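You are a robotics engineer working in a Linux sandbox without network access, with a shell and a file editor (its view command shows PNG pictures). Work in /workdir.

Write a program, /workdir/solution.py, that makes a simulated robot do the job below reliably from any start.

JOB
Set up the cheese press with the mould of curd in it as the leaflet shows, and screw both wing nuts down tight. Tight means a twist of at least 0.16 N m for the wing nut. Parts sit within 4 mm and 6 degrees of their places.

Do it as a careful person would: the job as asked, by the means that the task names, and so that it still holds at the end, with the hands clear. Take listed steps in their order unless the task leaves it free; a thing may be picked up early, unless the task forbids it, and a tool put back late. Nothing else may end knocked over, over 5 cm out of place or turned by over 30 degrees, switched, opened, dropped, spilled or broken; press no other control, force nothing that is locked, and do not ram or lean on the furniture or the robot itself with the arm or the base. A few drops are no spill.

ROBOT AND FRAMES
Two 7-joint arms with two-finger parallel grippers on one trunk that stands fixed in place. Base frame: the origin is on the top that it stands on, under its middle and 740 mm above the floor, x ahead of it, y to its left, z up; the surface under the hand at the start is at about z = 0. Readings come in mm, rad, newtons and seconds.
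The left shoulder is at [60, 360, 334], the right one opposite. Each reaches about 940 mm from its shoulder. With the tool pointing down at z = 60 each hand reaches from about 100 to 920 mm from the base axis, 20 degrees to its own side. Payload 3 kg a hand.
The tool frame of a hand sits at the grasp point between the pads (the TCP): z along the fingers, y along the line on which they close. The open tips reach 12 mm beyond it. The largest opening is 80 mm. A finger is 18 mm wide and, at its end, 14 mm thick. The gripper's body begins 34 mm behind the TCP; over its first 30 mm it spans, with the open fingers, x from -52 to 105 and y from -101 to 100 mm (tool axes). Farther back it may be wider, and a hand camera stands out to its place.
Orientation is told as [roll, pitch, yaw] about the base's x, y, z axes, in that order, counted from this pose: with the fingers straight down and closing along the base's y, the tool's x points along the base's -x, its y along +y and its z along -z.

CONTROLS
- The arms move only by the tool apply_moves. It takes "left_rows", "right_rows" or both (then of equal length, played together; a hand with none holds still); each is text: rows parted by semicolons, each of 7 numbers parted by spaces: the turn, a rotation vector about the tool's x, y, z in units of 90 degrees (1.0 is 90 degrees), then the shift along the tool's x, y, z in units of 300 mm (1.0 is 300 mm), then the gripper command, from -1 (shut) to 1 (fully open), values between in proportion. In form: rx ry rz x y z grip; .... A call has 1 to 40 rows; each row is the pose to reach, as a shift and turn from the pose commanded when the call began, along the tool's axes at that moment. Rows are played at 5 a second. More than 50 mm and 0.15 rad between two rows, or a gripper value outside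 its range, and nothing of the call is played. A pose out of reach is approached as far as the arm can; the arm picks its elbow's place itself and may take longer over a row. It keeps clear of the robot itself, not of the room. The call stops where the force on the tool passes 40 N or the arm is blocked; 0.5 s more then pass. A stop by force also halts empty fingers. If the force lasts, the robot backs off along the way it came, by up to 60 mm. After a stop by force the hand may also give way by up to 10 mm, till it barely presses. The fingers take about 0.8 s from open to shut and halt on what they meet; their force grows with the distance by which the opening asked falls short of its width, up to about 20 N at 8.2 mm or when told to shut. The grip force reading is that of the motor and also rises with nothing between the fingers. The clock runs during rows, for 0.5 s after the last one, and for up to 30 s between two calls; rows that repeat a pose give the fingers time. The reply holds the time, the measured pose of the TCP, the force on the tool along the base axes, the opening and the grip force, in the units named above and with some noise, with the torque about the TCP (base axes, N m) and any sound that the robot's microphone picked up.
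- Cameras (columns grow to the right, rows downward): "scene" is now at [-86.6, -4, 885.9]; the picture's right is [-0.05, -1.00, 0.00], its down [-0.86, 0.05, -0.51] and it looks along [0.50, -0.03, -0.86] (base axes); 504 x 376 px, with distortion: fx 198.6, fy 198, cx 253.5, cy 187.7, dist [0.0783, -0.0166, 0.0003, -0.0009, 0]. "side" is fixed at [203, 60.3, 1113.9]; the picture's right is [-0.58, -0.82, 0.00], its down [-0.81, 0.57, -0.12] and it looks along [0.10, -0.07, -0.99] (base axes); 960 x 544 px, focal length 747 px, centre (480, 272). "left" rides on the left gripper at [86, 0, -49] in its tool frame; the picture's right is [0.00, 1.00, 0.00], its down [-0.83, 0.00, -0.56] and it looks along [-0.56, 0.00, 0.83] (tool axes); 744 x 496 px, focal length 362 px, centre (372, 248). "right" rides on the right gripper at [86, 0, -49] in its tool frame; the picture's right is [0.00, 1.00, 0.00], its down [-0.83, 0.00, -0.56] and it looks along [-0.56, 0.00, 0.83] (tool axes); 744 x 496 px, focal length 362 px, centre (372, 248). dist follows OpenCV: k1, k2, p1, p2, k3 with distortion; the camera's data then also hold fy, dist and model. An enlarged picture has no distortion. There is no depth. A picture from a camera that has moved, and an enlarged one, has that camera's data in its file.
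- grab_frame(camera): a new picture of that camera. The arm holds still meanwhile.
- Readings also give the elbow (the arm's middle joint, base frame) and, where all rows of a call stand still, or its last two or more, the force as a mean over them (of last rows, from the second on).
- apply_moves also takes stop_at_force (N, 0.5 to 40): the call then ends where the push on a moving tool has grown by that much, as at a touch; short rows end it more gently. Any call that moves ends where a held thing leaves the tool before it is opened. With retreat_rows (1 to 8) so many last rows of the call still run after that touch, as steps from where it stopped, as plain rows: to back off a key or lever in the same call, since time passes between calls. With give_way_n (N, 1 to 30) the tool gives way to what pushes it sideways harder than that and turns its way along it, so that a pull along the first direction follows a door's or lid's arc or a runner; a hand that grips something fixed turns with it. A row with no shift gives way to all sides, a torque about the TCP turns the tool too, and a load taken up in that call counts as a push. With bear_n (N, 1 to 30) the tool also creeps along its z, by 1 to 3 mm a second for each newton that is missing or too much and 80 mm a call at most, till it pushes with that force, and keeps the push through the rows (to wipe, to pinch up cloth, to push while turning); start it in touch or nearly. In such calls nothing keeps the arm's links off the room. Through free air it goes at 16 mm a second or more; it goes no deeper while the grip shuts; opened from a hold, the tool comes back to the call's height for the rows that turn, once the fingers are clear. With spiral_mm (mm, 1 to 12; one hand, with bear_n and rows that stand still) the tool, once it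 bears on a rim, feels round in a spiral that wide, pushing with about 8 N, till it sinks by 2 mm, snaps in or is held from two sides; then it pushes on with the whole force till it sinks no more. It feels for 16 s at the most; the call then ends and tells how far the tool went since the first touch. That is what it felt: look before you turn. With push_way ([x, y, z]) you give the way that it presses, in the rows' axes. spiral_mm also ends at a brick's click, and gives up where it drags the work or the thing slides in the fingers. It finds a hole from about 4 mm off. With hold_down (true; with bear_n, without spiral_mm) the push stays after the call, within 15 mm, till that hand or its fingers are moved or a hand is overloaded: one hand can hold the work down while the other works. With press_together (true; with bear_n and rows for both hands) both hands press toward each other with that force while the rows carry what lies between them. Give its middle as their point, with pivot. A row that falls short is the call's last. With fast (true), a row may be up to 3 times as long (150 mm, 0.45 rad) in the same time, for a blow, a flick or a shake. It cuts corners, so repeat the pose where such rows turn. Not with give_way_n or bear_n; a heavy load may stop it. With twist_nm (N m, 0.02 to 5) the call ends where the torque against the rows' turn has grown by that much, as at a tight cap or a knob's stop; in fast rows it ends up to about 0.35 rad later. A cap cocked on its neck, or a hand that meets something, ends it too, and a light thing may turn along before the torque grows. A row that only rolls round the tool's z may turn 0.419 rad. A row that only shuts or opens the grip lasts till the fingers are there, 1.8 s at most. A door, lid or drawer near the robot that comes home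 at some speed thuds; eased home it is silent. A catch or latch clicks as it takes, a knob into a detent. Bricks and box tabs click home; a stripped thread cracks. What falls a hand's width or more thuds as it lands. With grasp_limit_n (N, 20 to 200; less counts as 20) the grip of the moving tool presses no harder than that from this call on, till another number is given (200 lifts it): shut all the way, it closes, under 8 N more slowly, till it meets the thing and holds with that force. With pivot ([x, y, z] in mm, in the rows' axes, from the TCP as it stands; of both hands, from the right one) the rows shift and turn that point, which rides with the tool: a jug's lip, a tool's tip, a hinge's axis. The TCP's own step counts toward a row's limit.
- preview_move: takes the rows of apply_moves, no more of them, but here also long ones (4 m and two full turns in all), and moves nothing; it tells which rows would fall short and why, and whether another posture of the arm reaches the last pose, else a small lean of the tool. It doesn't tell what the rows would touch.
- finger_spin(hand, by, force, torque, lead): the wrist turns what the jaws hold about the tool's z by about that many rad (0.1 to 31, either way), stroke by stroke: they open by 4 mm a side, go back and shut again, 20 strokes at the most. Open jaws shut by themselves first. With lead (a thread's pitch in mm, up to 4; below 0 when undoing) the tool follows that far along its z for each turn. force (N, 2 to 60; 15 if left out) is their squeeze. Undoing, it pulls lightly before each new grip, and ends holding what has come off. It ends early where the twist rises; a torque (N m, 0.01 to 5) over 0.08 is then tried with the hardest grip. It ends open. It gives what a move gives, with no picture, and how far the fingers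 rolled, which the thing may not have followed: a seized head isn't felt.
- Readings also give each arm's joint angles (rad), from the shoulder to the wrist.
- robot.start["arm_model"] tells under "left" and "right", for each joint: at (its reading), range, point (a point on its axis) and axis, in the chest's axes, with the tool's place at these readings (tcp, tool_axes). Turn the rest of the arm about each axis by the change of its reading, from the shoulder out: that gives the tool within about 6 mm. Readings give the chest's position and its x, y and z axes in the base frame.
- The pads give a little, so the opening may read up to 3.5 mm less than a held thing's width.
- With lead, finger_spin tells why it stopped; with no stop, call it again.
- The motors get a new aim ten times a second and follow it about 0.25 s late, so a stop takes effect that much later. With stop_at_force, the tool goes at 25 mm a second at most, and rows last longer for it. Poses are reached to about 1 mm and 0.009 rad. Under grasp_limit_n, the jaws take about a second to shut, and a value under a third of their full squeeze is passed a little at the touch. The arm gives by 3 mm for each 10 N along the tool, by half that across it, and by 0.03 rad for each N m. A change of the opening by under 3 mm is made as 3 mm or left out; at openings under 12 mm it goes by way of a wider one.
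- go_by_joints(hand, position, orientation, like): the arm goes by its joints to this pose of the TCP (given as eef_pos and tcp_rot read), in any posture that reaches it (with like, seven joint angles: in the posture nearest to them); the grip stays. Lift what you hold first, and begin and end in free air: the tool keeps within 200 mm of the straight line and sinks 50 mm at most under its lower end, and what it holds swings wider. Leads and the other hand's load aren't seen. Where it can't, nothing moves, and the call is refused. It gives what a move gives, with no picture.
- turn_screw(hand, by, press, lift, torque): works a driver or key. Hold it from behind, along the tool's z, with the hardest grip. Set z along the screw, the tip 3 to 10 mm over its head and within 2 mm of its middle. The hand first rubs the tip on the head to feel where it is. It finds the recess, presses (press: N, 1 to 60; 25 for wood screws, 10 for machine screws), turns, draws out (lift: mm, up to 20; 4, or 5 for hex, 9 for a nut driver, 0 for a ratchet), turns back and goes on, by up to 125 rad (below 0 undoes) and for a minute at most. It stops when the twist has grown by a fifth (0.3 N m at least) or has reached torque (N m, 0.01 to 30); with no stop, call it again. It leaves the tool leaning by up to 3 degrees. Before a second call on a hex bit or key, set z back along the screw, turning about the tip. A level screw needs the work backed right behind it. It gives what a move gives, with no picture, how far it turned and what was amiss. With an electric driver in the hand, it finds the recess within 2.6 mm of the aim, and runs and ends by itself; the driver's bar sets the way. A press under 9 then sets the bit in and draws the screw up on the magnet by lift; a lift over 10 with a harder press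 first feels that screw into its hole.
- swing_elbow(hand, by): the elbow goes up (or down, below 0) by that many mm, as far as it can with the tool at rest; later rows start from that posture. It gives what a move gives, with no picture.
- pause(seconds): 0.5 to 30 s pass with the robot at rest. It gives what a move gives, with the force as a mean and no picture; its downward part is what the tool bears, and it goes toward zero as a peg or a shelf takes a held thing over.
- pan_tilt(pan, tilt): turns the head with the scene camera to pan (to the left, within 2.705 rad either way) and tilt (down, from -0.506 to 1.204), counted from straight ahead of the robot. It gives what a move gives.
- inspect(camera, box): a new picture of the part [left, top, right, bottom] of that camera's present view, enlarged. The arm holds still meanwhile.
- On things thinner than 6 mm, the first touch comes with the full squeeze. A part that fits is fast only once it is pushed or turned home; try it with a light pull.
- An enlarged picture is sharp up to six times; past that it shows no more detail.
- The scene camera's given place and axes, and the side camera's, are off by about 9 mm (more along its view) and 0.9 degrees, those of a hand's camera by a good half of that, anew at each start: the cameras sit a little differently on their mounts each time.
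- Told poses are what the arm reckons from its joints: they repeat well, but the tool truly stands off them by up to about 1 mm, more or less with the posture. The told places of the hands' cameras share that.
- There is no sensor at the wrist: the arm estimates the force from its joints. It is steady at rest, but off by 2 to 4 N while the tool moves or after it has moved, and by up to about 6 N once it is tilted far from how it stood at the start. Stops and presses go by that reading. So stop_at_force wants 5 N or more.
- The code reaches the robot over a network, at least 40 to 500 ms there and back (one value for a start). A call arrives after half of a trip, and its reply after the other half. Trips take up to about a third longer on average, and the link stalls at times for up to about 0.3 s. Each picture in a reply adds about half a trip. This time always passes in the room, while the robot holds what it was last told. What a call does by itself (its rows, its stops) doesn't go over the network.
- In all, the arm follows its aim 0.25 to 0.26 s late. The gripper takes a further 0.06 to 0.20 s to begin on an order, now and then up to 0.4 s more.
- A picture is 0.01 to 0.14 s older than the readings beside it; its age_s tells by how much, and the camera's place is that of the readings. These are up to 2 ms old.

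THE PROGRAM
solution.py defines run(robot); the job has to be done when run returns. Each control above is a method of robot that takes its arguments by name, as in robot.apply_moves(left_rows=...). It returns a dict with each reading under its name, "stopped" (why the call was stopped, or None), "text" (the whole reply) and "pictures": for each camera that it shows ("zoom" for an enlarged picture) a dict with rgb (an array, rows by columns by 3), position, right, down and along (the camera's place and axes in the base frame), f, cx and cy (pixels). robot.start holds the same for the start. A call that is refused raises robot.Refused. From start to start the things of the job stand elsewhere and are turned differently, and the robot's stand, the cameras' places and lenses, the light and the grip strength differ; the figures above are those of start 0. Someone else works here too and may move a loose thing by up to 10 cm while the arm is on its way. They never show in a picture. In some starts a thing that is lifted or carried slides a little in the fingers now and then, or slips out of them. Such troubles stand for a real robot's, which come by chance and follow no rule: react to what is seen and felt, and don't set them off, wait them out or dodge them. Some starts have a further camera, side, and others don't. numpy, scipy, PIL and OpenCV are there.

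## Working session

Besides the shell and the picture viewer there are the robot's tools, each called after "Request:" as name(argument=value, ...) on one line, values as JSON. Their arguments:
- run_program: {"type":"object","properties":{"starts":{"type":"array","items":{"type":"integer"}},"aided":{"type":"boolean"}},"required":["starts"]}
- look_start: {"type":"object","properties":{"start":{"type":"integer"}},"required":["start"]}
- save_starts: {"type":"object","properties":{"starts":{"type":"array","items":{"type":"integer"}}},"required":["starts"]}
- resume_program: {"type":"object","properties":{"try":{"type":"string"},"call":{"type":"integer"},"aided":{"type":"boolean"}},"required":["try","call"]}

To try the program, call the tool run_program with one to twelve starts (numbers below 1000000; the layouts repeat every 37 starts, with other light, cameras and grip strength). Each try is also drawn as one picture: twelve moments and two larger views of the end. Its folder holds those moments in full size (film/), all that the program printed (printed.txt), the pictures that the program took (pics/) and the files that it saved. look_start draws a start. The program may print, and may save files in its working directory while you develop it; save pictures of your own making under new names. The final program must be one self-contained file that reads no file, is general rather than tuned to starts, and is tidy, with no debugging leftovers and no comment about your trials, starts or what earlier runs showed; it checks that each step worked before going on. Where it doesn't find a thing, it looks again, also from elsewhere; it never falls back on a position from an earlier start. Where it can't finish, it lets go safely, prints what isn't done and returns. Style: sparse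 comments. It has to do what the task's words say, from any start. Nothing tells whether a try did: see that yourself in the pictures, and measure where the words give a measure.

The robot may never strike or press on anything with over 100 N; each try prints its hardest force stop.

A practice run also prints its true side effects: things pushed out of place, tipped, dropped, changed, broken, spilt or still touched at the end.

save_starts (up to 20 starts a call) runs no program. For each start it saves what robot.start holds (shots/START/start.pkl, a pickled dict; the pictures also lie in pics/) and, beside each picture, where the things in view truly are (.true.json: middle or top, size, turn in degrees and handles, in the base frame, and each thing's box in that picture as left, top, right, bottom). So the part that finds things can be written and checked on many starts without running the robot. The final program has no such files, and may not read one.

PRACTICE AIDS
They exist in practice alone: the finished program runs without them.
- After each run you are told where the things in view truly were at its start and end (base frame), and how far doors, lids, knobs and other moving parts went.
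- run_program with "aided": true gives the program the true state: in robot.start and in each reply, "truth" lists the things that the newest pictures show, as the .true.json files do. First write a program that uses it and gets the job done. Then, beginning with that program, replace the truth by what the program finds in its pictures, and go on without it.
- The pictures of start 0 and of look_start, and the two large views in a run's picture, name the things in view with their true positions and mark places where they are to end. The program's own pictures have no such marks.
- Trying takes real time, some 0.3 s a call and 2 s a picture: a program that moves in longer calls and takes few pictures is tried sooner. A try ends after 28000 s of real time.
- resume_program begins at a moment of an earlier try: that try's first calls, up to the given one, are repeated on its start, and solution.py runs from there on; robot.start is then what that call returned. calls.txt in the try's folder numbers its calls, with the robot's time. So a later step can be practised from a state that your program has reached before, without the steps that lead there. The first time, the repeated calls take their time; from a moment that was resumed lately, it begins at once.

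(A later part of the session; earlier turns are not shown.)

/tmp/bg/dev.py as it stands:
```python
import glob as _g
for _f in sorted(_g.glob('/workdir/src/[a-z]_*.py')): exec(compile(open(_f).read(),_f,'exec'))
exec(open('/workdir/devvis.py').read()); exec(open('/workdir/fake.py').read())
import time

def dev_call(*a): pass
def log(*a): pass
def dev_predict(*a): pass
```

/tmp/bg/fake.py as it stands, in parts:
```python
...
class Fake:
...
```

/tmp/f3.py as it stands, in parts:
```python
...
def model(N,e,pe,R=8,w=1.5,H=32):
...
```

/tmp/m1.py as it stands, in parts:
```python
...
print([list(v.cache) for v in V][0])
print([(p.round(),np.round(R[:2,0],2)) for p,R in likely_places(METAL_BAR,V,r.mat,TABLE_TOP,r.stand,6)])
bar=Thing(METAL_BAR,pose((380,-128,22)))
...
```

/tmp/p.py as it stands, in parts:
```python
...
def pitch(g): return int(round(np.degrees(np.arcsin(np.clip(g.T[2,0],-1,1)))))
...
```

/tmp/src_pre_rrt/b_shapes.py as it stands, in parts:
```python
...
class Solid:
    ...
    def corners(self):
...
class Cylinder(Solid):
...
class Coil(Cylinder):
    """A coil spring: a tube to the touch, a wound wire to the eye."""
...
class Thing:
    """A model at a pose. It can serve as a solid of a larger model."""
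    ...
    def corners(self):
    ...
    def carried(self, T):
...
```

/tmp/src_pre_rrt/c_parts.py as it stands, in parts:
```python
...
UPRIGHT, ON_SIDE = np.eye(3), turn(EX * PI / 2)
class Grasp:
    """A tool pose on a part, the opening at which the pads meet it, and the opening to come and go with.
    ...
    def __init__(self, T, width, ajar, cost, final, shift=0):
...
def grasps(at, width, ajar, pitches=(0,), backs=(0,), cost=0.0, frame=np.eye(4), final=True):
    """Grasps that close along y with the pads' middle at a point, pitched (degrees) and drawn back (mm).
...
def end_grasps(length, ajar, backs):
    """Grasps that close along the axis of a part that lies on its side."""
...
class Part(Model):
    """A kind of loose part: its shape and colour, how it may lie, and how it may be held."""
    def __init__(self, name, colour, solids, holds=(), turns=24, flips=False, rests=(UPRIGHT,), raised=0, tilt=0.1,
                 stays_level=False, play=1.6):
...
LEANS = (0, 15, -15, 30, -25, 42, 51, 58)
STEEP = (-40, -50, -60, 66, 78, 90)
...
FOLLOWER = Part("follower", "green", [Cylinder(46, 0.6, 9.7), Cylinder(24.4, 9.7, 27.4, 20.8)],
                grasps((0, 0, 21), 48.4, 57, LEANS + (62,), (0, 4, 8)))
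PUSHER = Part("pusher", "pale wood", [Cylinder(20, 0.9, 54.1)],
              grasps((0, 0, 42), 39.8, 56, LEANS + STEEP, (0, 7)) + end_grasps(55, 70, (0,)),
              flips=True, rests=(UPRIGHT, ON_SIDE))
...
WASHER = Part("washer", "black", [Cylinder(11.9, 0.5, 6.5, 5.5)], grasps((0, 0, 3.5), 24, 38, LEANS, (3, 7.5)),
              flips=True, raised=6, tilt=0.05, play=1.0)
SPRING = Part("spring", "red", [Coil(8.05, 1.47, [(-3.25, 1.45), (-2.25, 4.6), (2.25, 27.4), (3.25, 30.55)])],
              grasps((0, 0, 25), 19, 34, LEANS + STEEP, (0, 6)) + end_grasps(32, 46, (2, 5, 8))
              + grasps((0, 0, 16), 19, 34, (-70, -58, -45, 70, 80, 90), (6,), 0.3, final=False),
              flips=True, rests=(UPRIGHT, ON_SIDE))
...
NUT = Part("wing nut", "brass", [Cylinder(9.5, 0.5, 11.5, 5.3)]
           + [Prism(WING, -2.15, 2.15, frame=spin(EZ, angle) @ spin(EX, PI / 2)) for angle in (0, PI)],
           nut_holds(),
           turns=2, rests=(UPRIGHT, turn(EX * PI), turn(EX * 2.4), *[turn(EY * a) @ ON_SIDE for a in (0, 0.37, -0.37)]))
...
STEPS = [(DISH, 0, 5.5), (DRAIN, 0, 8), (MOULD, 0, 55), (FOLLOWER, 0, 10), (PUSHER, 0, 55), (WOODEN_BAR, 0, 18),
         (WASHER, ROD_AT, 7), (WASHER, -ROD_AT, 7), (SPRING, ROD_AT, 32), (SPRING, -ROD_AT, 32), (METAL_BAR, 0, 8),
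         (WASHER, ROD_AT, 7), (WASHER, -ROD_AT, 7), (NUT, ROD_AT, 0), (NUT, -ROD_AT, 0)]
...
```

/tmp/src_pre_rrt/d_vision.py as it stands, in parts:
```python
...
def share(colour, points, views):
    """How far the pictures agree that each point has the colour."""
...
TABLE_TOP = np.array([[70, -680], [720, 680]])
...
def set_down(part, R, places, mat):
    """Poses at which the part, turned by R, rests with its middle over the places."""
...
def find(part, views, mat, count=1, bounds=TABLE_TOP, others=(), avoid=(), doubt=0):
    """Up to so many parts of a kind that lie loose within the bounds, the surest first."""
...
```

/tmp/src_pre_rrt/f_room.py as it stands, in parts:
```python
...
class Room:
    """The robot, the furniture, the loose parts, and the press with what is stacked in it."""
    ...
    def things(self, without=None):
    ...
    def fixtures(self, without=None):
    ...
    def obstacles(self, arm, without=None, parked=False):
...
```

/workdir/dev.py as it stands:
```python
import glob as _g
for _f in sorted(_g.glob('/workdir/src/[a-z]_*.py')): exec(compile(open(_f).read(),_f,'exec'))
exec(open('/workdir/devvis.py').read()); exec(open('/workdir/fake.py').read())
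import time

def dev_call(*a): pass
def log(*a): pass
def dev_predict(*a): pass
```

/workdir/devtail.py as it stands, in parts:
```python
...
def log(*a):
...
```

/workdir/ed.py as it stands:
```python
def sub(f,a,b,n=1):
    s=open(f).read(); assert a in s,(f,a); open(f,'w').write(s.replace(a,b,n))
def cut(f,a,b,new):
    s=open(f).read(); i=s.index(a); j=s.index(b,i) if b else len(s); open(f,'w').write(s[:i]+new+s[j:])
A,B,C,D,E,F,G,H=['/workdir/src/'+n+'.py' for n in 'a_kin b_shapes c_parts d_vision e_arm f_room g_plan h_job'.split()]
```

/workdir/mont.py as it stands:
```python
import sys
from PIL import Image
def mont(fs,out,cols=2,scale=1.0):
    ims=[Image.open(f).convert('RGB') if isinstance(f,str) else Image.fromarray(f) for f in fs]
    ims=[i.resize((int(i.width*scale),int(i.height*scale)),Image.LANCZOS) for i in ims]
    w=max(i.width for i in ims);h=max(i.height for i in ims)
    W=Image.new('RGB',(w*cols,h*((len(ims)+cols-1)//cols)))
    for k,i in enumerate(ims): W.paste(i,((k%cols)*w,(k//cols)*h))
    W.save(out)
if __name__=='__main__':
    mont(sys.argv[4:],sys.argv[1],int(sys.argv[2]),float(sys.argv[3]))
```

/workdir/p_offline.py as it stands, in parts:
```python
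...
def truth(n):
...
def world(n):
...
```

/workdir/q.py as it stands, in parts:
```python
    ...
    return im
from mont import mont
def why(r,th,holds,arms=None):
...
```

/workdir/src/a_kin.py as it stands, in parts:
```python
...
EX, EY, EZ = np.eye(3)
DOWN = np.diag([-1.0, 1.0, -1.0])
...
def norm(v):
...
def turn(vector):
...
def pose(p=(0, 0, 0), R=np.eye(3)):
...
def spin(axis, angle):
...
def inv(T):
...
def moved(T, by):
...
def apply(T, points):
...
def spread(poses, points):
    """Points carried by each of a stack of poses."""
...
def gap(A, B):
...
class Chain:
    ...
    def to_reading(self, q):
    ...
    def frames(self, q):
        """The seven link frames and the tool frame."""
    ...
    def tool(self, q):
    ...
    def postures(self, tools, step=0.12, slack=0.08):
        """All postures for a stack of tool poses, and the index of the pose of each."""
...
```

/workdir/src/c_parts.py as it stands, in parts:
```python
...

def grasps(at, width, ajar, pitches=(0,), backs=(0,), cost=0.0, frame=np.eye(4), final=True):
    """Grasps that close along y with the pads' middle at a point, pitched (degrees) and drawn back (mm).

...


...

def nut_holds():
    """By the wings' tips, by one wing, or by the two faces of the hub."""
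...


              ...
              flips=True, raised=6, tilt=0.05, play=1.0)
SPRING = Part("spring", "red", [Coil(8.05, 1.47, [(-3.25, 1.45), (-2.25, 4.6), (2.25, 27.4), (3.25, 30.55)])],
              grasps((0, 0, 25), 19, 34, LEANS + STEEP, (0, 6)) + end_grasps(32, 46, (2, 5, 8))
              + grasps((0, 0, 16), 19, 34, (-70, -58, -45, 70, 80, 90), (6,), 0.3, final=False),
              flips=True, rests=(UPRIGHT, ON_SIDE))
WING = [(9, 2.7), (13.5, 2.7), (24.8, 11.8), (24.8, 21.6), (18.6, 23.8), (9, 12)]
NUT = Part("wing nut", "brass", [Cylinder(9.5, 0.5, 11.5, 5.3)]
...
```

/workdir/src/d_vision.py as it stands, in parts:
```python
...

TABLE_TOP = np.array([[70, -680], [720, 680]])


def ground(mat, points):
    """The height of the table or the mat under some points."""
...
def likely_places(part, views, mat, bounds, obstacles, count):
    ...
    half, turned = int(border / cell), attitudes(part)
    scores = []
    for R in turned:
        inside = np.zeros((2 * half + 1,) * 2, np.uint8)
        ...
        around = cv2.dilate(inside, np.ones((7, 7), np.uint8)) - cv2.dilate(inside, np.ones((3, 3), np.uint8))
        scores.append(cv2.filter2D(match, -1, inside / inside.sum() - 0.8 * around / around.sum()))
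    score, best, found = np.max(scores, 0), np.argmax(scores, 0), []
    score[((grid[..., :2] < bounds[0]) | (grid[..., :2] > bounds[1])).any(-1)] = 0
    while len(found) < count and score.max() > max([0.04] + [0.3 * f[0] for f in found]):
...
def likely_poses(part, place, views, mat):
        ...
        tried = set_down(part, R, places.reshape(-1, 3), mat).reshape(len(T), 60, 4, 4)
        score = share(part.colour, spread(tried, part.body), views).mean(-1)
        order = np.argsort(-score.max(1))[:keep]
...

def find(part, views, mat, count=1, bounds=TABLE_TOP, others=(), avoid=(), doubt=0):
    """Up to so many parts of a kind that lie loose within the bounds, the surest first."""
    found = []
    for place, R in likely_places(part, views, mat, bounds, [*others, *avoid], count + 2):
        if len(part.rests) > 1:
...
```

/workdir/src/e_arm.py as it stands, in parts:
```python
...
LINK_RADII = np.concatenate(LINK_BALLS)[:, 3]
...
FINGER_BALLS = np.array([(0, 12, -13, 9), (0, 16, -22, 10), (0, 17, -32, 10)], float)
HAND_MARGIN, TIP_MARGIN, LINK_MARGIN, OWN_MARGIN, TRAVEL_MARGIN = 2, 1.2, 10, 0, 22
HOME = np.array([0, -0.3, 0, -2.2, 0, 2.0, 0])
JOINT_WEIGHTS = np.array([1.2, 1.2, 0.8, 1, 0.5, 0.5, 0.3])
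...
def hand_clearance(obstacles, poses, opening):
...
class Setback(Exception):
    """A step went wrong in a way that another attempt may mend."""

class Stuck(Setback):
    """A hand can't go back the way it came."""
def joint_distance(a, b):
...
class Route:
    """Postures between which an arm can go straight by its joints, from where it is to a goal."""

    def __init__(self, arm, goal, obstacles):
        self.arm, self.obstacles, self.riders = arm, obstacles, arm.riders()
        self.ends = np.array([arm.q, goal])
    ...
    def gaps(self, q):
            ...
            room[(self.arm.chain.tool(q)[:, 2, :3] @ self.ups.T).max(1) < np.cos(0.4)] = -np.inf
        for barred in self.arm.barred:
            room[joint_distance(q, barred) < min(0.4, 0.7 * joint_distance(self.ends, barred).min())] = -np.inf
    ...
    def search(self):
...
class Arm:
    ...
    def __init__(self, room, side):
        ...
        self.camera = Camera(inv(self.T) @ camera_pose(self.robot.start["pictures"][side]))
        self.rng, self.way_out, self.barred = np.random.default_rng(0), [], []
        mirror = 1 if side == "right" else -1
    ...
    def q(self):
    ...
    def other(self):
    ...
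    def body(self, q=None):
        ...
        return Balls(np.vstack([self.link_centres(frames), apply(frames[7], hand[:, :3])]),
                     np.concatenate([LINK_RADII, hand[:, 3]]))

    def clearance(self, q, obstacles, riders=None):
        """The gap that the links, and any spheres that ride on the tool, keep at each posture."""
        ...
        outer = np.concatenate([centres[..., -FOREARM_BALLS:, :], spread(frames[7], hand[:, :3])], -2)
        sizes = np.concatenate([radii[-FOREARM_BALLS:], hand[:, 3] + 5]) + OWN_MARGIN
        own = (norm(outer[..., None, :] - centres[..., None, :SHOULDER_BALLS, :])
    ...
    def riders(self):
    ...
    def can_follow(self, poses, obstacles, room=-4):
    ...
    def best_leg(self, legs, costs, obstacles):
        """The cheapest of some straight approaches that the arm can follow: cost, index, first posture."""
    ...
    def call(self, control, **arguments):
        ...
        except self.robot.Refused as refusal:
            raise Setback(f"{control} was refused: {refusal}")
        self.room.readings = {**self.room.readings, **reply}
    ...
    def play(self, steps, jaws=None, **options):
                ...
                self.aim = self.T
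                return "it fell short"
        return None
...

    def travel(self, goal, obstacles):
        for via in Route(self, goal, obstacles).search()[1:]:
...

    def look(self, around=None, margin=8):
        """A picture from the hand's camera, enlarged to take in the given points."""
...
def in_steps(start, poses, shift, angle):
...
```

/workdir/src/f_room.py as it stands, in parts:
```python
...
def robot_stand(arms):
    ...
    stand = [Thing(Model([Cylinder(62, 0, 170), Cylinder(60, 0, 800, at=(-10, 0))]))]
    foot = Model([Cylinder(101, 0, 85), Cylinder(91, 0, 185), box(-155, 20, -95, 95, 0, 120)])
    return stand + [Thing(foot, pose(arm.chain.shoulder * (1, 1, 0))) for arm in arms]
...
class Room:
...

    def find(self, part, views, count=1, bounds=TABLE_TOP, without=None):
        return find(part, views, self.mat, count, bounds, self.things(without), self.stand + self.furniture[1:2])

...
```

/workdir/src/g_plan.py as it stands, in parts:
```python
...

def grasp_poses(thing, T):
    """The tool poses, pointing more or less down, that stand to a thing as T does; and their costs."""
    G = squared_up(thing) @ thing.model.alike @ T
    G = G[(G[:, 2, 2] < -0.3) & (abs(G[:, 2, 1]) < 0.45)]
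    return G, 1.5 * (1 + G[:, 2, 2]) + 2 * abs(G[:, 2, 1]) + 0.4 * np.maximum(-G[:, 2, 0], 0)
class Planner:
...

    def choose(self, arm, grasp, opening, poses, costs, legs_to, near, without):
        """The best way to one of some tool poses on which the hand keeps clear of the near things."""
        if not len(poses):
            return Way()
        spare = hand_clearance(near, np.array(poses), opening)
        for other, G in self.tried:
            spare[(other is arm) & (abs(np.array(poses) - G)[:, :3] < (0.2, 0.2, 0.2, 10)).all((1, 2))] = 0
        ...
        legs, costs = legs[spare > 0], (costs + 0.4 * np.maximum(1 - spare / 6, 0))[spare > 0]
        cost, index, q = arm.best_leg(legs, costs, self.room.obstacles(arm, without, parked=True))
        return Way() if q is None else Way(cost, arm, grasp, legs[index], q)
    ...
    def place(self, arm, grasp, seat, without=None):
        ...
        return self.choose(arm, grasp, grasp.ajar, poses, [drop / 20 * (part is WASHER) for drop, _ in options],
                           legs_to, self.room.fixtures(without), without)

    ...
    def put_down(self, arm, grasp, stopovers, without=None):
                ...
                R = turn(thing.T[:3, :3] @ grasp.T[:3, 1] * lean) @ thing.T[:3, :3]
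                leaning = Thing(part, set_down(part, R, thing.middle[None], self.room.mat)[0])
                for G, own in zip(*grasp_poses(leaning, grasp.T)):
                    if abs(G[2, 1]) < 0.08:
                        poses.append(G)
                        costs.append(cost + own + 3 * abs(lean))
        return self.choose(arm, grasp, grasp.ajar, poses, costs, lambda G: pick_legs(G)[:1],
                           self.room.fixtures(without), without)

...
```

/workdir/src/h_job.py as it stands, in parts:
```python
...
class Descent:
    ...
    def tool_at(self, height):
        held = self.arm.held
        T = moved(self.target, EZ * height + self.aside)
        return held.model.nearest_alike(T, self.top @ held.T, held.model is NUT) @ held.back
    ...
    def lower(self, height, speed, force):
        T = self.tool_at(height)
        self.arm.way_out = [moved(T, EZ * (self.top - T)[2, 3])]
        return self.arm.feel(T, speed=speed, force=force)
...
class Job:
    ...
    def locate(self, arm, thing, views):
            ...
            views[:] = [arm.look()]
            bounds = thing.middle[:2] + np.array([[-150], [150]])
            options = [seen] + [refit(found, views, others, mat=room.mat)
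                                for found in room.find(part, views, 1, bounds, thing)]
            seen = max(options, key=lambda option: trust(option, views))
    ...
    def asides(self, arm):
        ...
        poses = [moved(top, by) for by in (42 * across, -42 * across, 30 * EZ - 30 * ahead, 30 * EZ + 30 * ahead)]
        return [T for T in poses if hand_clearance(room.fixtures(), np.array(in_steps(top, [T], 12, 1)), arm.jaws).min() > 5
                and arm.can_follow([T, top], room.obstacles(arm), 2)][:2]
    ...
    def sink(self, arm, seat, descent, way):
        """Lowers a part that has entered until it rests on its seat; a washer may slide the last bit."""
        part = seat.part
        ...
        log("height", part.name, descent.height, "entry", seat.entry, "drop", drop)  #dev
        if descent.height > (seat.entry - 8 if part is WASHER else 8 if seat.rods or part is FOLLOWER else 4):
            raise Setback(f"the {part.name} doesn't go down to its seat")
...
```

View /tmp/v1.png

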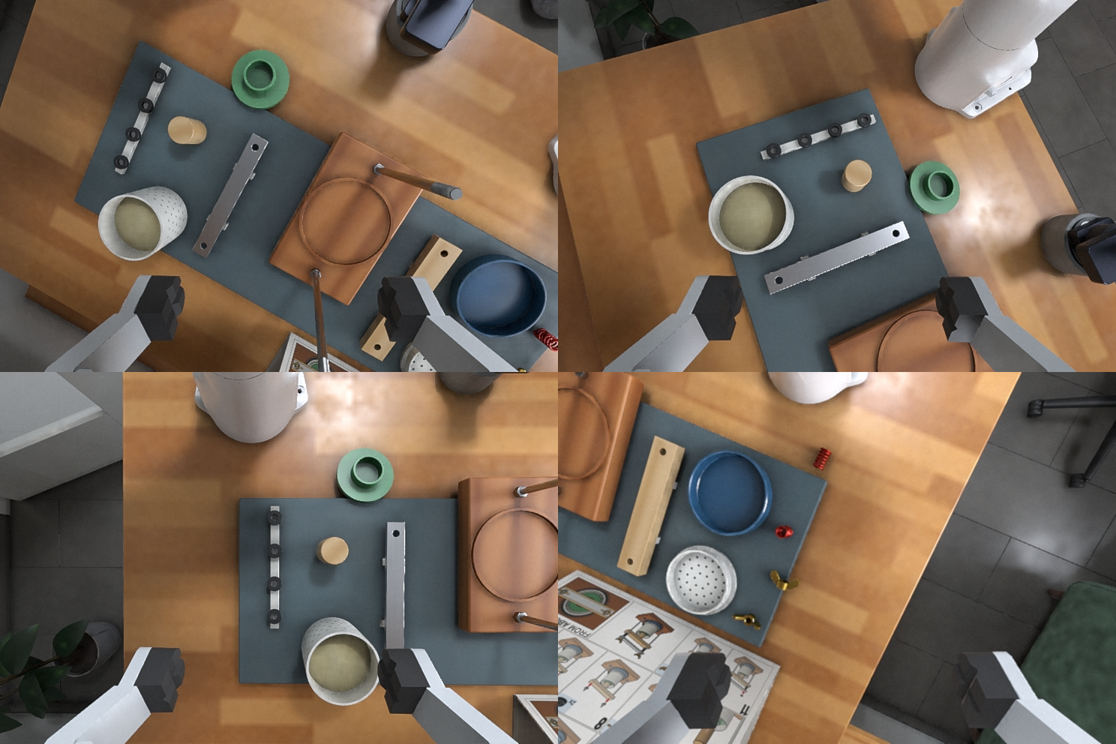

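```bash
cd /workdir && python3 - <<'EOF'
from ed import *
# memory, candidates
sub(D,"    scores = []\n    for R in turned:","    score, best = np.zeros(match.shape), np.zeros(match.shape, int)\n    for k, R in enumerate(turned):")
sub(D,"""        scores.append(cv2.filter2D(match, -1, inside / inside.sum() - 0.8 * around / around.sum()))
    score, best, found = np.max(scores, 0), np.argmax(scores, 0), []
""","""        new = cv2.filter2D(match, -1, inside / inside.sum() - 0.8 * around / around.sum())
        best[new > score] = k
        score = np.maximum(score, new)
    found = []
""")
sub(D,"[*others, *avoid], count + 2)","[*others, *avoid], count + 3)")
sub(D,"""TABLE_TOP = np.array([[70, -680], [720, 680]])


def ground(""","""def table_top(mat):
    \"\"\"The corners of the stretch of table that is searched.\"\"\"
    if mat is None:
        return np.array([[70, -680], [720, 680]])
    return np.array([[50, mat.middle[1] - 600], mat.middle[:2] + (350, 600)])


def ground(""")
sub(D,"def find(part, views, mat, count=1, bounds=TABLE_TOP, others=(), avoid=(), doubt=0):","def find(part, views, mat, count=1, near=None, others=(), avoid=(), doubt=0):")
sub(D,'''    """Up to so many parts of a kind that lie loose within the bounds, the surest first."""
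    found = []
''','''    """Up to so many parts of a kind that lie loose on the table, or near a place on it; the surest first."""
    found, bounds = [], table_top(mat)
    if near is not None:
        bounds = np.clip(near[:2] + [[-150], [150]], *bounds)
''')
sub(F,"def find(self, part, views, count=1, bounds=TABLE_TOP, without=None):\n        return find(part, views, self.mat, count, bounds,","def find(self, part, views, count=1, near=None, without=None):\n        return find(part, views, self.mat, count, near,")
sub(H,"            bounds = thing.middle[:2] + np.array([[-150], [150]])\n","")
sub(H,"room.find(part, views, 1, bounds, thing)","room.find(part, views, 1, thing.middle, thing)")
# stand and other arm
sub(F,"Cylinder(101, 0, 85), Cylinder(91, 0, 185)","Cylinder(96, 0, 85), Cylinder(84, 0, 185)")
sub(E,"HAND_MARGIN, TIP_MARGIN, LINK_MARGIN, OWN_MARGIN, TRAVEL_MARGIN = 2, 1.2, 10, 0, 22","HAND_MARGIN, TIP_MARGIN, LINK_MARGIN, ARM_MARGIN, TRAVEL_MARGIN = 2, 1.2, 10, 18, 22")
sub(E,"hand[:, 3] + 5]) + OWN_MARGIN","hand[:, 3] + 6])")
sub(E,"np.concatenate([LINK_RADII, hand[:, 3]]))\n","np.concatenate([LINK_RADII, hand[:, 3]]) + ARM_MARGIN)\n")
sub(G,"""        spare = hand_clearance(near, np.array(poses), opening)
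""","""        obstacles = self.room.obstacles(arm, without, parked=True)
        near = obstacles + list(near)
        spare = hand_clearance(near, np.array(poses), opening)
""")
sub(G,"arm.best_leg(legs, costs, self.room.obstacles(arm, without, parked=True))","arm.best_leg(legs, costs, obstacles)")
sub(G,"def choose(self, arm, grasp, opening, poses, costs, legs_to, near, without):\n        \"\"\"The best way to one of some tool poses on which the hand keeps clear of the near things.\"\"\"",
 "def choose(self, arm, grasp, opening, poses, costs, legs_to, without, near=()):\n        \"\"\"The best way to one of some tool poses on which the arm keeps clear of all but one thing.\"\"\"")
sub(G,"""legs_to,
                           room.fixtures(without) + [thing], without)""","legs_to, without, [thing])")
sub(G,"legs_to, self.room.fixtures(without), without)","legs_to, without)")
sub(G,"""lambda G: pick_legs(G)[:1],
                           self.room.fixtures(without), without)""","lambda G: pick_legs(G)[:1], without)")
sub(G,"""                leaning = Thing(part, set_down(part, R, thing.middle[None], self.room.mat)[0])
""","""                leaning = Thing(part, set_down(part, R, thing.middle[None], self.room.mat)[0])
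                leaning = leaning.carried(pose(EZ * 5 * (part is WASHER)))
""")
sub(H,"hand_clearance(room.fixtures(), np.array(in_steps(top, [T], 12, 1)), arm.jaws)","hand_clearance(room.obstacles(arm), np.array(in_steps(top, [T], 12, 1)), arm.jaws)")
# travel
cut(E,"    def travel(self, goal, obstacles):","    def look(",'''    def go_straight(self, q, obstacles):
        """Goes to a posture by the joints or, where the robot refuses that, by rows. Tells whether it got there."""
        T = self.chain.tool(q)
        angles = Rotation.from_matrix(T[:3, :3] @ DOWN).as_euler("xyz")
        try:
            stop = self.call("go_by_joints", hand=self.side, position=T[:3, 3].tolist(),
                             orientation=angles.tolist(), like=self.chain.to_reading(q).tolist())
            self.aim = self.T if stop else T
        except Refusal:
            log("  refused", self.side, self.q, q, self.other.q)  #dev
            poses = self.chain.tool(np.linspace(self.q, q, 12)[1:])
            if not self.can_follow(poses, obstacles):
                return False
            stop = self.play(in_steps(self.aim, poses, 20, 0.1))
        if stop and stop != FELL_SHORT:
            raise Setback(f"the {self.side} arm stopped: {stop}")
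        return not stop and norm(self.body().centres - self.body(q).centres).max() < 50

    def travel(self, goal, obstacles):
        barred = []
        for _ in range(4):
            path = Route(self, goal, obstacles, barred).search()
            steps = [q for a, b in zip(path, path[1:]) for q in np.linspace(a, b, int(joint_distance(a, b)) + 2)[1:]]
            log("  route", self.side, len(steps), round(sum(joint_distance(a, b) for a, b in zip(path, path[1:])), 1), "direct", round(joint_distance(path[0], goal), 1)) if len(path) > 2 else 0  #dev
            missed = next((q for q in steps if not self.go_straight(q, obstacles)), None)
            if missed is None:
                return
            barred.append(missed)
        raise Setback(f"the {self.side} arm doesn't get to where it should")

''')
sub(E,"def __init__(self, arm, goal, obstacles):\n        self.arm, self.obstacles, self.riders = arm, obstacles, arm.riders()","def __init__(self, arm, goal, obstacles, barred):\n        self.arm, self.obstacles, self.barred, self.riders = arm, obstacles, barred, arm.riders()")
sub(E,"for barred in self.arm.barred:","for barred in self.barred:")
sub(E,"self.rng, self.way_out, self.barred = np.random.default_rng(0), [], []","self.rng, self.way_out = np.random.default_rng(0), []")
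sub(E,'raise Setback(f"{control} was refused: {refusal}")','raise Refusal(f"{control} was refused: {refusal}")')
sub(E,'''class Stuck(Setback):''','''class Refusal(Setback):
    """The robot has turned a call down."""


class Stuck(Setback):''')
sub(E,'return "it fell short"','return FELL_SHORT')
sub(E,"HOME = np","FELL_SHORT = \"it fell short\"\nHOME = np")
# descent along the frame's axis
sub(H,"T = moved(self.target, EZ * height + self.aside)","T = moved(self.target, self.target[:3, 2] * height + self.aside)")
sub(H,"[moved(T, EZ * (self.top - T)[2, 3])]","[moved(T, self.target[:3, 2] * (self.top - T)[2, 3])]")
sub(H,'''a washer may slide the last bit."""''','''one on the rods may slide the last bit."""''')
sub(H,"if descent.height > (seat.entry - 8 if part is WASHER else 8 if seat.rods or part is FOLLOWER else 4):","if descent.height > (seat.entry - 8 if seat.rods else 8 if part is FOLLOWER else 4):")
EOF
sed -i 's/TABLE_TOP/table_top(r.mat)/' /tmp/m1.py; OMP_NUM_THREADS=1 python3 /tmp/m1.py | head -11 | cut -c1-170; grep -n "def shifted" -B14 -A3 src/c_parts.py | head -5
```

```text
193
mould 224 0.4 [([471.0, -225.0, 54.0], np.float64(0.58), np.float64(0.66), 976)]
whey dish 228 0.2 [([304.0, 326.0, 24.0], np.float64(0.62), np.float64(0.67), 1272)]
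drain plate 238 0.4 [([461.0, 325.0, 23.0], np.float64(0.55), np.float64(0.65), 1508)]
follower 250 0.3 [([186.0, -173.0, 20.0], np.float64(0.6), np.float64(0.64), 1266)]
wooden bar 255 0.8 [([379.0, 208.0, 31.0], np.float64(0.68), np.float64(0.7), 829)]
metal bar 286 1.0 [([379.0, -127.0, 24.0], np.float64(0.37), np.float64(0.56), 825), ([436.0, -127.0, 24.0], np.float64(0.2), np.float64(0.33), 779), ([320.0, -127.0, 24.
pusher 297 1.2 [([312.0, -232.0, 39.0], np.float64(0.6), np.float64(0.65), 454)]
washer 313 0.7 [([313.0, -320.0, 23.0], np.float64(0.56), np.float64(0.59), 507), ([419.0, -320.0, 22.0], np.float64(0.53), np.float64(0.57), 429), ([365.0, -320.0, 22.0]
spring 322 3.8 [([324.0, 431.0, 28.0], np.float64(0.35), np.float64(0.38), 1604), ([197.0, 440.0, 9.0], np.float64(0.22), np.float64(0.26), 1460)]
wing nut 456 5.7 [([489.0, 428.0, 24.0], np.float64(0.42), np.float64(0.46), 501), ([400.0, 459.0, 21.0], np.float64(0.37), np.float64(0.4), 435)]
6-
7-
8-class Grasp:
9-    """A tool pose on a part, the opening at which the pads meet it, and the opening to come and go with.
10-
```

```bash
cd /workdir && cat > /tmp/cov.py <<'EOF'
# pick coverage for dropped parts:  cov.py PART SEED N
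import sys
__name__='x'
exec(open('/workdir/p_offline.py').read()); exec(open('/workdir/q.py').read().split('from mont import mont')[1])
part={'spring':SPRING,'nut':NUT,'pusher':PUSHER,'washer':WASHER}[sys.argv[1]]; rng=np.random.default_rng(int(sys.argv[2])); bad=[]; n=0
step=[s[0] for s in STEPS].index(part)
def case():
    while True:
        L=int(rng.integers(37)); r=world(L)
        if r is None: continue
        for k in range(step): r.stacked.append(Thing(STEPS[k][0],Seat(k,r.stacked).T))
        want=[s[0] for s in STEPS[step:]]; r.loose=[t for t in r.loose if t.model in want]
        own=[t for t in r.loose if t.model is part]
        if not own: continue
        t0=own[rng.integers(len(own))]; r.loose.remove(t0)
        p=t0.middle+np.r_[rng.normal(size=2)*35,0]; R=turn(EZ*rng.uniform(0,7))@part.rests[rng.choice([0,2,3,4,5] if part is NUT else [len(part.rests)-1])]
        th=Thing(part,set_down(part,R,p[None],r.mat)[0]); pts=th.corners()
        if np.ptp(ground(r.mat,pts))>0 or clearance(r.things()+r.furniture[1:2]+r.furniture[3:],pts[None],0)[0]<0 or norm(p[:2]-(60,360))<90 or norm(p[:2]-(60,-360))<90 or norm(p[:2])<70: continue
        r.loose.append(th); return L,r,th
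if len(sys.argv)>3:
  for i in range(int(sys.argv[3])):
    L,r,th=case(); P=Planner(r); ok=False
    for g in part.holds:
        for a in sorted(r.arms,key=lambda a:norm(a.chain.shoulder-th.middle)):
            if P.pick(a,g,th,th).arm: ok=True; break
        if ok: break
    if not ok: m=apply(r.mat.back,th.middle); print(i,'L',L,th.middle.round(),'mat',m[:2].round(),'foot',norm(th.middle[:2]-(60,360)).round(),'z',th.T[:3,2].round(2),flush=True); bad.append(i)
  print(sys.argv[1],len(bad),'of',sys.argv[3])
EOF
export OMP_NUM_THREADS=1; (timeout 280 python3 /tmp/cov.py spring 0 120 > /tmp/o1 2>&1; timeout 250 python3 /tmp/cov.py washer 0 60 >> /tmp/o1 2>&1) & (timeout 400 python3 /tmp/cov.py nut 0 100 > /tmp/o2 2>&1;  timeout 150 python3 /tmp/cov.py pusher 0 80 >> /tmp/o2 2>&1); wait; cat /tmp/o1 /tmp/o2 | cut -c1-110
```

```text
4 L 15 [179. 367.  10.] mat [-201.  377.] foot 120.0 z [0.59 0.8  0.  ]
8 L 21 [122. 280.  10.] mat [-258.  340.] foot 101.0 z [-0.8   0.61  0.  ]
9 L 33 [153. 335.  10.] mat [-227.  345.] foot 96.0 z [ 0.31 -0.95  0.  ]
10 L 1 [120. 441.  10.] mat [-260.  401.] foot 101.0 z [ 0.21 -0.98  0.  ]
11 L 15 [162. 404.  10.] mat [-218.  414.] foot 111.0 z [ 0.63 -0.78  0.  ]
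48 L 32 [163. 255.  10.] mat [-167.  365.] foot 147.0 z [-0.19  0.98  0.  ]
51 L 29 [144. 400.  10.] mat [-236.  360.] foot 93.0 z [-0.93 -0.36  0.  ]
52 L 11 [193. -90.  10.] mat [-187.   70.] foot 469.0 z [-0.99 -0.16  0.  ]
53 L 7 [143. 250.  10.] mat [-182.  244.] foot 137.0 z [0.57 0.82 0.  ]
54 L 23 [159. 313.  10.] mat [-171.  373.] foot 109.0 z [-0.43  0.9   0.  ]
55 L 20 [169. 392.  10.] mat [-211.  352.] foot 114.0 z [-0.69 -0.73  0.  ]
58 L 32 [157. 279.  10.] mat [-173.  389.] foot 126.0 z [ 0.12 -0.99  0.  ]
66 L 36 [205.  16.  10.] mat [-175.  176.] foot 374.0 z [ 0.61 -0.79  0.  ]
67 L 31 [198. 253.  10.] mat [-174.  128.] foot 174.0 z [-0.82  0.57  0.  ]
79 L 16 [189. 387.  10.] mat [-191.  347.] foot 131.0 z [0.35 0.94 0.  ]
80 L 16 [165. 327.  10.] mat [-215.  287.] foot 110.0 z [-0.78  0.62  0.  ]
84 L 20 [182. 362.  10.] mat [-198.  322.] foot 122.0 z [0.97 0.26 0.  ]
85 L 20 [158. 430.  10.] mat [-222.  390.] foot 121.0 z [ 0.5  -0.87  0.  ]
97 L 15 [171. 310.  10.] mat [-209.  320.] foot 122.0 z [0.22 0.98 0.  ]
102 L 14 [159. 332.  10.] mat [-221.  292.] foot 102.0 z [ 0.96 -0.29  0.  ]
106 L 16 [204. 368.  10.] mat [-176.  328.] foot 145.0 z [0.61 0.79 0.  ]
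108 L 9 [84. 78. 10.] mat [-246.   88.] foot 283.0 z [-0.92 -0.4   0.  ]
114 L 25 [ 97. 239.  10.] mat [-233.  249.] foot 127.0 z [-0.07  1.    0.  ]
119 L 7 [131. 255.  10.] mat [-194.  249.] foot 127.0 z [ 0.99 -0.17  0.  ]
spring 24 of 120
2 L 23 [ 219. -442.   16.] mat [-111. -382.] foot 817.0 z [0. 0. 1.]
15 L 27 [ 335. -200.   16.] mat [ -45. -340.] foot 624.0 z [0. 0. 1.]
20 L 6 [ 327. -240.   16.] mat [ -53. -380.] foot 657.0 z [0. 0. 1.]
28 L 3 [ 226. -349.   16.] mat [-104. -339.] foot 728.0 z [0. 0. 1.]
30 L 24 [ 242. -393.   16.] mat [-138. -383.] foot 774.0 z [0. 0. 1.]
55 L 23 [ 249. -394.   16.] mat [ -81. -334.] foot 778.0 z [0. 0. 1.]
washer 6 of 60
14 L 20 [456. 427.  22.] mat [ 76. 387.] foot 402.0 z [ 0.68  0.01 -0.74]
43 L 25 [424. 480.  10.] mat [ 94. 490.] foot 384.0 z [ 0.02 -0.68 -0.74]
49 L 0 [452. 440.  22.] mat [ 72. 400.] foot 400.0 z [-0.3  -0.6  -0.74]
68 L 13 [402. 334.  10.] mat [ 22. 444.] foot 343.0 z [ 0.62  0.26 -0.74]
71 L 8 [406. 367.  22.] mat [ 80. 375.] foot 346.0 z [ 0.29  0.61 -0.74]
nut 5 of 100
15 L 26 [ 328. -200.   32.] mat [   3. -171.] foot 621.0 z [ 0.1  -0.99  0.  ]
pusher 1 of 80
```

```bash
cd /workdir && python3 - <<'EOF'
from ed import *
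sub(D,"score = share(part.colour, spread(tried, part.body), views).mean(-1)","score = np.array([share(part.colour, spread(some, part.body), views).mean(-1) for some in tried])")
cut(C,"class Grasp:","def grasps(",'''class Grasp:
    """A tool pose on a part, the opening at which the pads meet it, and the opening to come and go with.

    Where room is short the hand comes shifted or askew, and the closing fingers draw the part into place.
    """

    def __init__(self, T, width, ajar, cost, final, entry=None, wide=None):
        self.T, self.width, self.ajar, self.cost, self.final = T, width, ajar, cost, final
        self.inside = ajar < width
        self.entry, self.wide = T if entry is None else entry, min(wide or ajar, 80)


def shifted(holds, shift):
    return [Grasp(g.T, g.width, g.ajar, g.cost + 1.5, g.final, g.T @ pose(EY * side), g.ajar + 2 * shift)
            for g in holds for side in (shift, -shift)]


def askew(holds, height):
    """Grasps that swing a lying roll round a point on its axis."""
    pivot = pose(EZ * height)
    return [Grasp(g.T, g.width, g.ajar, g.cost + 1.5, g.final, pivot @ spin(EX, angle) @ inv(pivot) @ g.T, g.ajar + 7)
            for g in holds for angle in (0.4, -0.4)]


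''')
sub(C,'''SPRING = Part("spring", "red", [Coil(8.05, 1.47, [(-3.25, 1.45), (-2.25, 4.6), (2.25, 27.4), (3.25, 30.55)])],
              grasps((0, 0, 25), 19, 34, LEANS + STEEP, (0, 6)) + end_grasps(32, 46, (2, 5, 8))
              + grasps((0, 0, 16), 19, 34, (-70, -58, -45, 70, 80, 90), (6,), 0.3, final=False),
              flips=True, rests=(UPRIGHT, ON_SIDE))
''','''SPRING = Part("spring", "red", [Coil(8.05, 1.47, [(-3.25, 1.45), (-2.25, 4.6), (2.25, 27.4), (3.25, 30.55)])],
              spring_holds(), flips=True, rests=(UPRIGHT, ON_SIDE))
''')
sub(C,'''def nut_holds():''','''def spring_holds():
    """By one end, round the middle, or end to end."""
    middle = grasps((0, 0, 16), 19, 34, (-70, -58, -45, 70, 80, 90), (6,), 0.3, final=False)
    middle += grasps((0, 0, 16), 19, 34, (-45, -39), (10,), 0.8, final=False)
    return grasps((0, 0, 25), 19, 34, LEANS + STEEP, (0, 6)) + end_grasps(32, 46, (2, 5, 8)) + middle + askew(middle, 16)


def nut_holds():''')
sub(G,'''def grasp_poses(thing, T):
''','''def grasp_poses(thing, T, roll=0.45):
''')
sub(G,"(abs(G[:, 2, 1]) < 0.45)]","(abs(G[:, 2, 1]) < roll)]")
sub(G,"""        return self.choose(arm, grasp, grasp.wide, *grasp_poses(thing, grasp.entry), legs_to, without, [thing])""",
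"""        poses, costs = grasp_poses(thing, grasp.entry, 0.45 if gap(grasp.entry, grasp.T)[1] < 0.1 else 0.2)
        return self.choose(arm, grasp, grasp.wide, poses, costs, legs_to, without, [thing])""")
sub(G,"""                for G, own in zip(*grasp_poses(leaning, grasp.T)):
                    if abs(G[2, 1]) < 0.08:
                        poses.append(G)
                        costs.append(cost + own + 3 * abs(lean))
""","""                for G, own in zip(*grasp_poses(leaning, grasp.T, 0.08)):
                    poses.append(G)
                    costs.append(cost + own + 3 * abs(lean))
""")
EOF
export OMP_NUM_THREADS=1; (timeout 400 python3 /tmp/cov.py spring 0 120 > /tmp/o1 2>&1) & timeout 500 python3 /tmp/p.py 26 29 30 10 1 6 > /tmp/o2 2>&1; wait; cut -c1-110 /tmp/o1;  python3 -c "
import sys,re
for l in open('/tmp/o2'):
    p=l.strip().split(' | '); print(p[0],' | '.join(x for x in p[1:] if 'FAIL' in x or 'spri' in x or 'wing' in x))"
```

```text
4 L 15 [179. 367.  10.] mat [-201.  377.] foot 120.0 z [0.59 0.8  0.  ]
8 L 21 [122. 280.  10.] mat [-258.  340.] foot 101.0 z [-0.8   0.61  0.  ]
9 L 33 [153. 335.  10.] mat [-227.  345.] foot 96.0 z [ 0.31 -0.95  0.  ]
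10 L 1 [120. 441.  10.] mat [-260.  401.] foot 101.0 z [ 0.21 -0.98  0.  ]
11 L 15 [162. 404.  10.] mat [-218.  414.] foot 111.0 z [ 0.63 -0.78  0.  ]
48 L 32 [163. 255.  10.] mat [-167.  365.] foot 147.0 z [-0.19  0.98  0.  ]
51 L 29 [144. 400.  10.] mat [-236.  360.] foot 93.0 z [-0.93 -0.36  0.  ]
52 L 11 [193. -90.  10.] mat [-187.   70.] foot 469.0 z [-0.99 -0.16  0.  ]
53 L 7 [143. 250.  10.] mat [-182.  244.] foot 137.0 z [0.57 0.82 0.  ]
54 L 23 [159. 313.  10.] mat [-171.  373.] foot 109.0 z [-0.43  0.9   0.  ]
55 L 20 [169. 392.  10.] mat [-211.  352.] foot 114.0 z [-0.69 -0.73  0.  ]
58 L 32 [157. 279.  10.] mat [-173.  389.] foot 126.0 z [ 0.12 -0.99  0.  ]
66 L 36 [205.  16.  10.] mat [-175.  176.] foot 374.0 z [ 0.61 -0.79  0.  ]
67 L 31 [198. 253.  10.] mat [-174.  128.] foot 174.0 z [-0.82  0.57  0.  ]
80 L 16 [165. 327.  10.] mat [-215.  287.] foot 110.0 z [-0.78  0.62  0.  ]
84 L 20 [182. 362.  10.] mat [-198.  322.] foot 122.0 z [0.97 0.26 0.  ]
85 L 20 [158. 430.  10.] mat [-222.  390.] foot 121.0 z [ 0.5  -0.87  0.  ]
97 L 15 [171. 310.  10.] mat [-209.  320.] foot 122.0 z [0.22 0.98 0.  ]
102 L 14 [159. 332.  10.] mat [-221.  292.] foot 102.0 z [ 0.96 -0.29  0.  ]
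106 L 16 [204. 368.  10.] mat [-176.  328.] foot 145.0 z [0.61 0.79 0.  ]
108 L 9 [84. 78. 10.] mat [-246.   88.] foot 283.0 z [-0.92 -0.4   0.  ]
119 L 7 [131. 255.  10.] mat [-194.  249.] foot 127.0 z [ 0.99 -0.17  0.  ]
spring 22 of 120
26  spri r1.2p30>0.3 | spri l1.9p58>0.3 | wing l0.9p0>0.7 | wing l1.3p-40~11 r0.7p0>0.9 41
29  spri l0.9p30>0.3 | spri l2.4p51>0.3 | wing l1.0p0>0.4 | wing l0.4p0>0.6 31
30  spri r1.0p15>0.5 | spri r2.0p51>0.4 | wing l1.4p-40~11 l0.8p0>0.6 | wing l1.4p0~90 l1.2p-40~11 l0.5p0>0.4 [32s] 66
10  spri r0.6p15>0.5 | spri r0.8p15>0.5 | wing l1.2p-40~11 l0.6p0>0.6 | wing FAIL@[495. 372.  11.] 45
1  spri l0.8p30>0.4 | spri l2.3p0~90 l1.1p-50>0.4 | wing l0.4p0>0.3 | wing l1.3p70~23 l0.9p0>0.9 39
6  spri l0.9p0~90 l1.1p-50>0.5 | spri FAIL@[193. 282.  10.] | wing l0.9p70~23 l0.6p0>0.4 | wing l1.0p70~23 l0.6p0>1.4 53
```

```bash
cd /workdir && export OMP_NUM_THREADS=1; for v in "0,-0.6,0,-1.3,0,1.0,0" "-0.5,-0.7,0,-1.3,0,1.0,0"; do sed "s/^part=/Room.park_posture=lambda s,a: np.array([$v])*[np.sign(a.chain.shoulder[1]),1,1,1,1,1,1]\npart=/" /tmp/cov.py > /tmp/cov_${v:0:2}.py; (timeout 500 python3 /tmp/cov_${v:0:2}.py spring 0 120 > /tmp/o_${v:0:2} 2>&1) & done; wait; for f in /tmp/o_0, /tmp/o_-0; do awk '{printf "%s ", $1} END {print $0}' $f; done; grep -o "foot [0-9]*" /tmp/o_0, | tr '\n' ' '; python3 - <<'EOF'
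exec(open('dev.py').read())
r=Room(Fake(0)); a=r.arms[0]; q=np.array([0,-0.6,0,-1.3,0,1.0,0]); print([f[:3,3].round() for f in a.chain.frames(q)[3:]])
EOF
```

```text
4 8 9 10 11 48 51 52 53 54 55 58 66 80 84 85 97 102 106 108 119 spring spring 21 of 120
4 8 9 10 11 48 51 52 53 54 55 58 66 80 84 85 97 102 106 108 119 spring spring 21 of 120
foot 120 foot 101 foot 96 foot 101 foot 111 foot 147 foot 93 foot 469 foot 137 foot 109 foot 114 foot 126 foot 374 foot 110 foot 122 foot 121 foot 122 foot 102 foot 145 foot 283 foot 127 [array([-50., 360., 641.]), array([134., 360., 988.]), array([134., 360., 988.]), array([ 218.,  360., 1014.]), array([279., 360., 816.])]
```

```bash
cd /workdir && export OMP_NUM_THREADS=1; cat > /tmp/cw.py <<'EOF'
import sys; sys.argv=['x','spring','0']
exec(open('/tmp/cov_0,.py').read())
for i in range(107):
    L,r,th=case()
    if i in(106,58,84):
        print('case',i,th.middle.round(),r.frame.middle.round(),r.frame.T[:2,0].round(1))
        for a in r.arms:
            best=[]
            for g in SPRING.holds:
                G,c=grasp_poses(th,g.entry,.45 if gap(g.entry,g.T)[1]<.1 else .2)
                if not len(G): continue
                obs=r.obstacles(a,th,True); sp=hand_clearance(obs+[th],G,g.wide); q,k=a.chain.postures(G,.09,.11)
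                if not len(q): continue
                room=a.clearance(q,obs); s=np.minimum(sp[k],room); b=s.argmax()
                best.append((round(s[b],1),pitch(g),g.width,round(sp[k[b]],1),round(room[b],1),'lean',int(np.degrees(np.arccos(-G[k[b],2,2]))),[j-len(obs) if j>7 else j for j,o in enumerate(obs) if hand_clearance([o],G[[k[b]]],g.wide)[0]<0],[j-len(obs) if j>7 else j for j,o in enumerate(obs) if a.clearance(q[[b]],[o])[0]<min(0,a.clearance(q[[b]],[])[0]-.01)],'own',a.clearance(q[[b]],[])[0].round()))
            for b in sorted(best,key=lambda b:-b[0])[:3]: print('  ',a.side,*b)
EOF
python3 /tmp/cw.py
```

```text
case 58 [157. 279.  10.] [ 269. -142.  135.] [1.  0.2]
   left -4.5 0 32 -4.5 25.8 lean 30 [1] [] own 26.0
   left -5.1 0 32 -5.1 26.4 lean 30 [1] [] own 26.0
   left -5.7 0 32 -5.7 27.2 lean 30 [1, 3] [] own 27.0
   right -1.0 0 32 -1.0 0.8 lean 37 [1] [] own 40.0
   right -2.5 0 32 -2.5 0.0 lean 37 [1, 3, 5] [] own 40.0
   right -3.9 0 32 -3.9 -0.6 lean 37 [1, 3, 5] [-1] own 40.0
case 84 [182. 362.  10.] [318.  40. 135.] [ 0. -1.]
   left -1.4 -50 19 -1.4 26.6 lean 40 [1, 5] [] own 27.0
   left -1.7 66 19 -1.7 40.0 lean 24 [5] [] own 40.0
   left -3.3 -45 19 -3.3 4.8 lean 45 [5] [] own 5.0
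   right -1.8 66 19 -1.7 -1.8 lean 24 [5] [-1] own 40.0
   right -3.3 -45 19 -3.3 13.3 lean 44 [5] [] own 40.0
   right -4.3 78 19 -4.3 7.2 lean 19 [1, 3] [] own 40.0
case 106 [204. 368.  10.] [318.  40. 135.] [ 0. -1.]
   left -4.3 78 19 -4.3 13.9 lean 19 [1, 3, 5] [] own 34.0
   left -5.0 80 19 -5.0 35.3 lean 9 [5] [] own 40.0
   left -5.3 70 19 -5.3 40.0 lean 19 [5, -13] [] own 40.0
   right -5.8 0 32 -5.8 -1.9 lean 7 [5] [-1] own 40.0
   right -7.0 0 32 -7.0 -5.7 lean 14 [5] [-1] own 40.0
   right -7.6 0 32 -7.6 14.4 lean 37 [3, 5] [] own 40.0
```

```bash
cd /workdir && export OMP_NUM_THREADS=1; cat > /tmp/cw2.py <<'EOF'
def near_miss(r,th,k=3):
        for a in r.arms:
            best=[]
            for g in th.model.holds:
                G,c=grasp_poses(th,g.entry,.45 if gap(g.entry,g.T)[1]<.1 else .2)
                if not len(G): continue
                obs=r.obstacles(a,th,True); sp=hand_clearance(obs+[th],G,g.wide); q,i=a.chain.postures(G,.09,.11)
                if not len(q): continue
                room=a.clearance(q,obs); s=np.minimum(sp[i],room); b=s.argmax()
                best.append((round(s[b],1),pitch(g),g.width,g.wide,round(sp[i[b]],1),round(room[b],1),'lean',int(np.degrees(np.arccos(-G[i[b],2,2]))),'roll',G[i[b],2,1].round(2),[j-len(obs) if j>7 else j for j,o in enumerate(obs+[th]) if hand_clearance([o],G[[i[b]]],g.wide)[0]<0],[j-len(obs) if j>7 else j for j,o in enumerate(obs) if a.clearance(q[[b]],[o])[0]<min(0,a.clearance(q[[b]],[])[0]-.01)],'own',a.clearance(q[[b]],[])[0].round(),g))
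            for b in sorted(best,key=lambda b:-b[0])[:k]: print('  ',a.side,*b[:-1],'cost',round(Planner(r).pick(a,b[-1],th,th).cost,1))
EOF
cat > /tmp/a3.py <<'EOF'
__name__='x'
exec(open('/workdir/p_offline.py').read()); exec(open('/tmp/cw2.py').read())
def stage(n,k):
    r=world(n)
    for j in range(k): r.stacked.append(Thing(STEPS[j][0],Seat(j,r.stacked).T))
    want=[s[0] for s in STEPS[k:]]; r.loose=[t for t in r.loose if t.model in want]; return r
r=stage(10,14); th=max((t for t in r.loose if t.model is NUT),key=lambda t:t.middle[0]); r.loose=[th]; print(th.middle,th.T[:3,:3].round(2),apply(r.mat.back,th.middle)); near_miss(r,th,5)
print([ (t['centre'],t['yaw'],t['tilt'],t['size']) for t in truth(10) if 'nut' in t['name']])
for park in (None,[0,-0.6,0,-1.3,0,1.0,0]):
    if park: Room.park_posture=lambda s,a: np.array(park,float)
    r=stage(6,9); th=min((t for t in r.loose if t.model is SPRING),key=lambda t:t.middle[0]); near_miss(r,th)
EOF
python3 /tmp/a3.py
```

```text
[495. 372.  11.] [[-0.95 -0.26 -0.2 ]
 [-0.33  0.76  0.57]
 [ 0.    0.6  -0.8 ]] [115. 432.  11.]
   left -17.7 -70 49.5 64 -17.7 40.0 lean 32 roll -0.0 [4, 5] [] own 40.0 cost inf
   left -17.7 70 49.5 64 -17.7 40.0 lean 32 roll 0.0 [3, 4, 5] [] own 40.0 cost inf
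   left -17.9 -80 49.5 64 -17.9 40.0 lean 42 roll -0.0 [4, 5] [] own 40.0 cost inf
   left -18.6 -60 49.5 64 -18.6 40.0 lean 23 roll -0.0 [4, 5] [] own 40.0 cost inf
   left -18.6 60 49.5 64 -18.6 40.0 lean 23 roll 0.0 [4, 5] [] own 40.0 cost inf
   right -41.3 0 49.5 64 -41.3 -27.5 lean 36 roll 0.0 [4, 5] [-16, -6, -5, -3, -2] own 40.0 cost inf
   right -41.7 0 49.5 64 -41.7 -33.4 lean 36 roll 0.0 [3, 4, 5] [-16, -6, -5, -4, -3, -2] own 40.0 cost inf
   right -42.3 0 49.5 64 -42.3 -41.7 lean 36 roll -0.0 [3, 4, 5] [-16, -7, -6, -5, -4, -3, -2] own 40.0 cost inf
   right -47.0 -10 49.5 64 -47.0 -30.2 lean 46 roll 0.0 [4, 5] [4, -16, -6, -5, -3, -2] own 40.0 cost inf
   right -47.0 10 49.5 64 -47.0 -36.6 lean 46 roll -0.0 [3, 4, 5] [4, -16, -6, -5, -4, -3, -2] own 40.0 cost inf
[([413.0, 348.0, 22.0], 20.0, 90, [50.0, 19.0, 24.0]), ([495.0, 372.0, 11.0], -161.0, 143, [50.0, 19.0, 24.0])]
   left 5.5 0 32 46 5.8 5.5 lean 7 roll 0.0 [] [] own 38.0 cost inf
   left 3.7 0 32 46 3.7 3.9 lean 7 roll 0.0 [] [] own 40.0 cost inf
   left 0.7 0 32 46 0.7 2.4 lean 7 roll 0.0 [] [] own 40.0 cost inf
   right 0.7 0 32 46 0.7 1.4 lean 7 roll 0.0 [] [] own 40.0 cost inf
   right 0.0 0 32 46 3.7 0.0 lean 7 roll 0.0 [] [] own 40.0 cost inf
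   right -0.2 -60 19 34 -0.2 17.7 lean 29 roll -0.0 [5] [] own 40.0 cost inf
   left 5.5 0 32 46 5.8 5.5 lean 7 roll 0.0 [] [] own 38.0 cost inf
   left 3.7 0 32 46 3.7 3.9 lean 7 roll 0.0 [] [] own 40.0 cost inf
   left 0.7 0 32 46 0.7 2.4 lean 7 roll 0.0 [] [] own 40.0 cost inf
   right 5.8 0 32 46 5.8 10.0 lean 0 roll 0.0 [] [] own 40.0 cost inf
   right 5.8 0 32 46 5.8 8.5 lean 7 roll 0.0 [] [] own 40.0 cost 2.5
   right 4.8 0 32 46 4.8 12.1 lean 0 roll 0.0 [] [] own 40.0 cost inf
```

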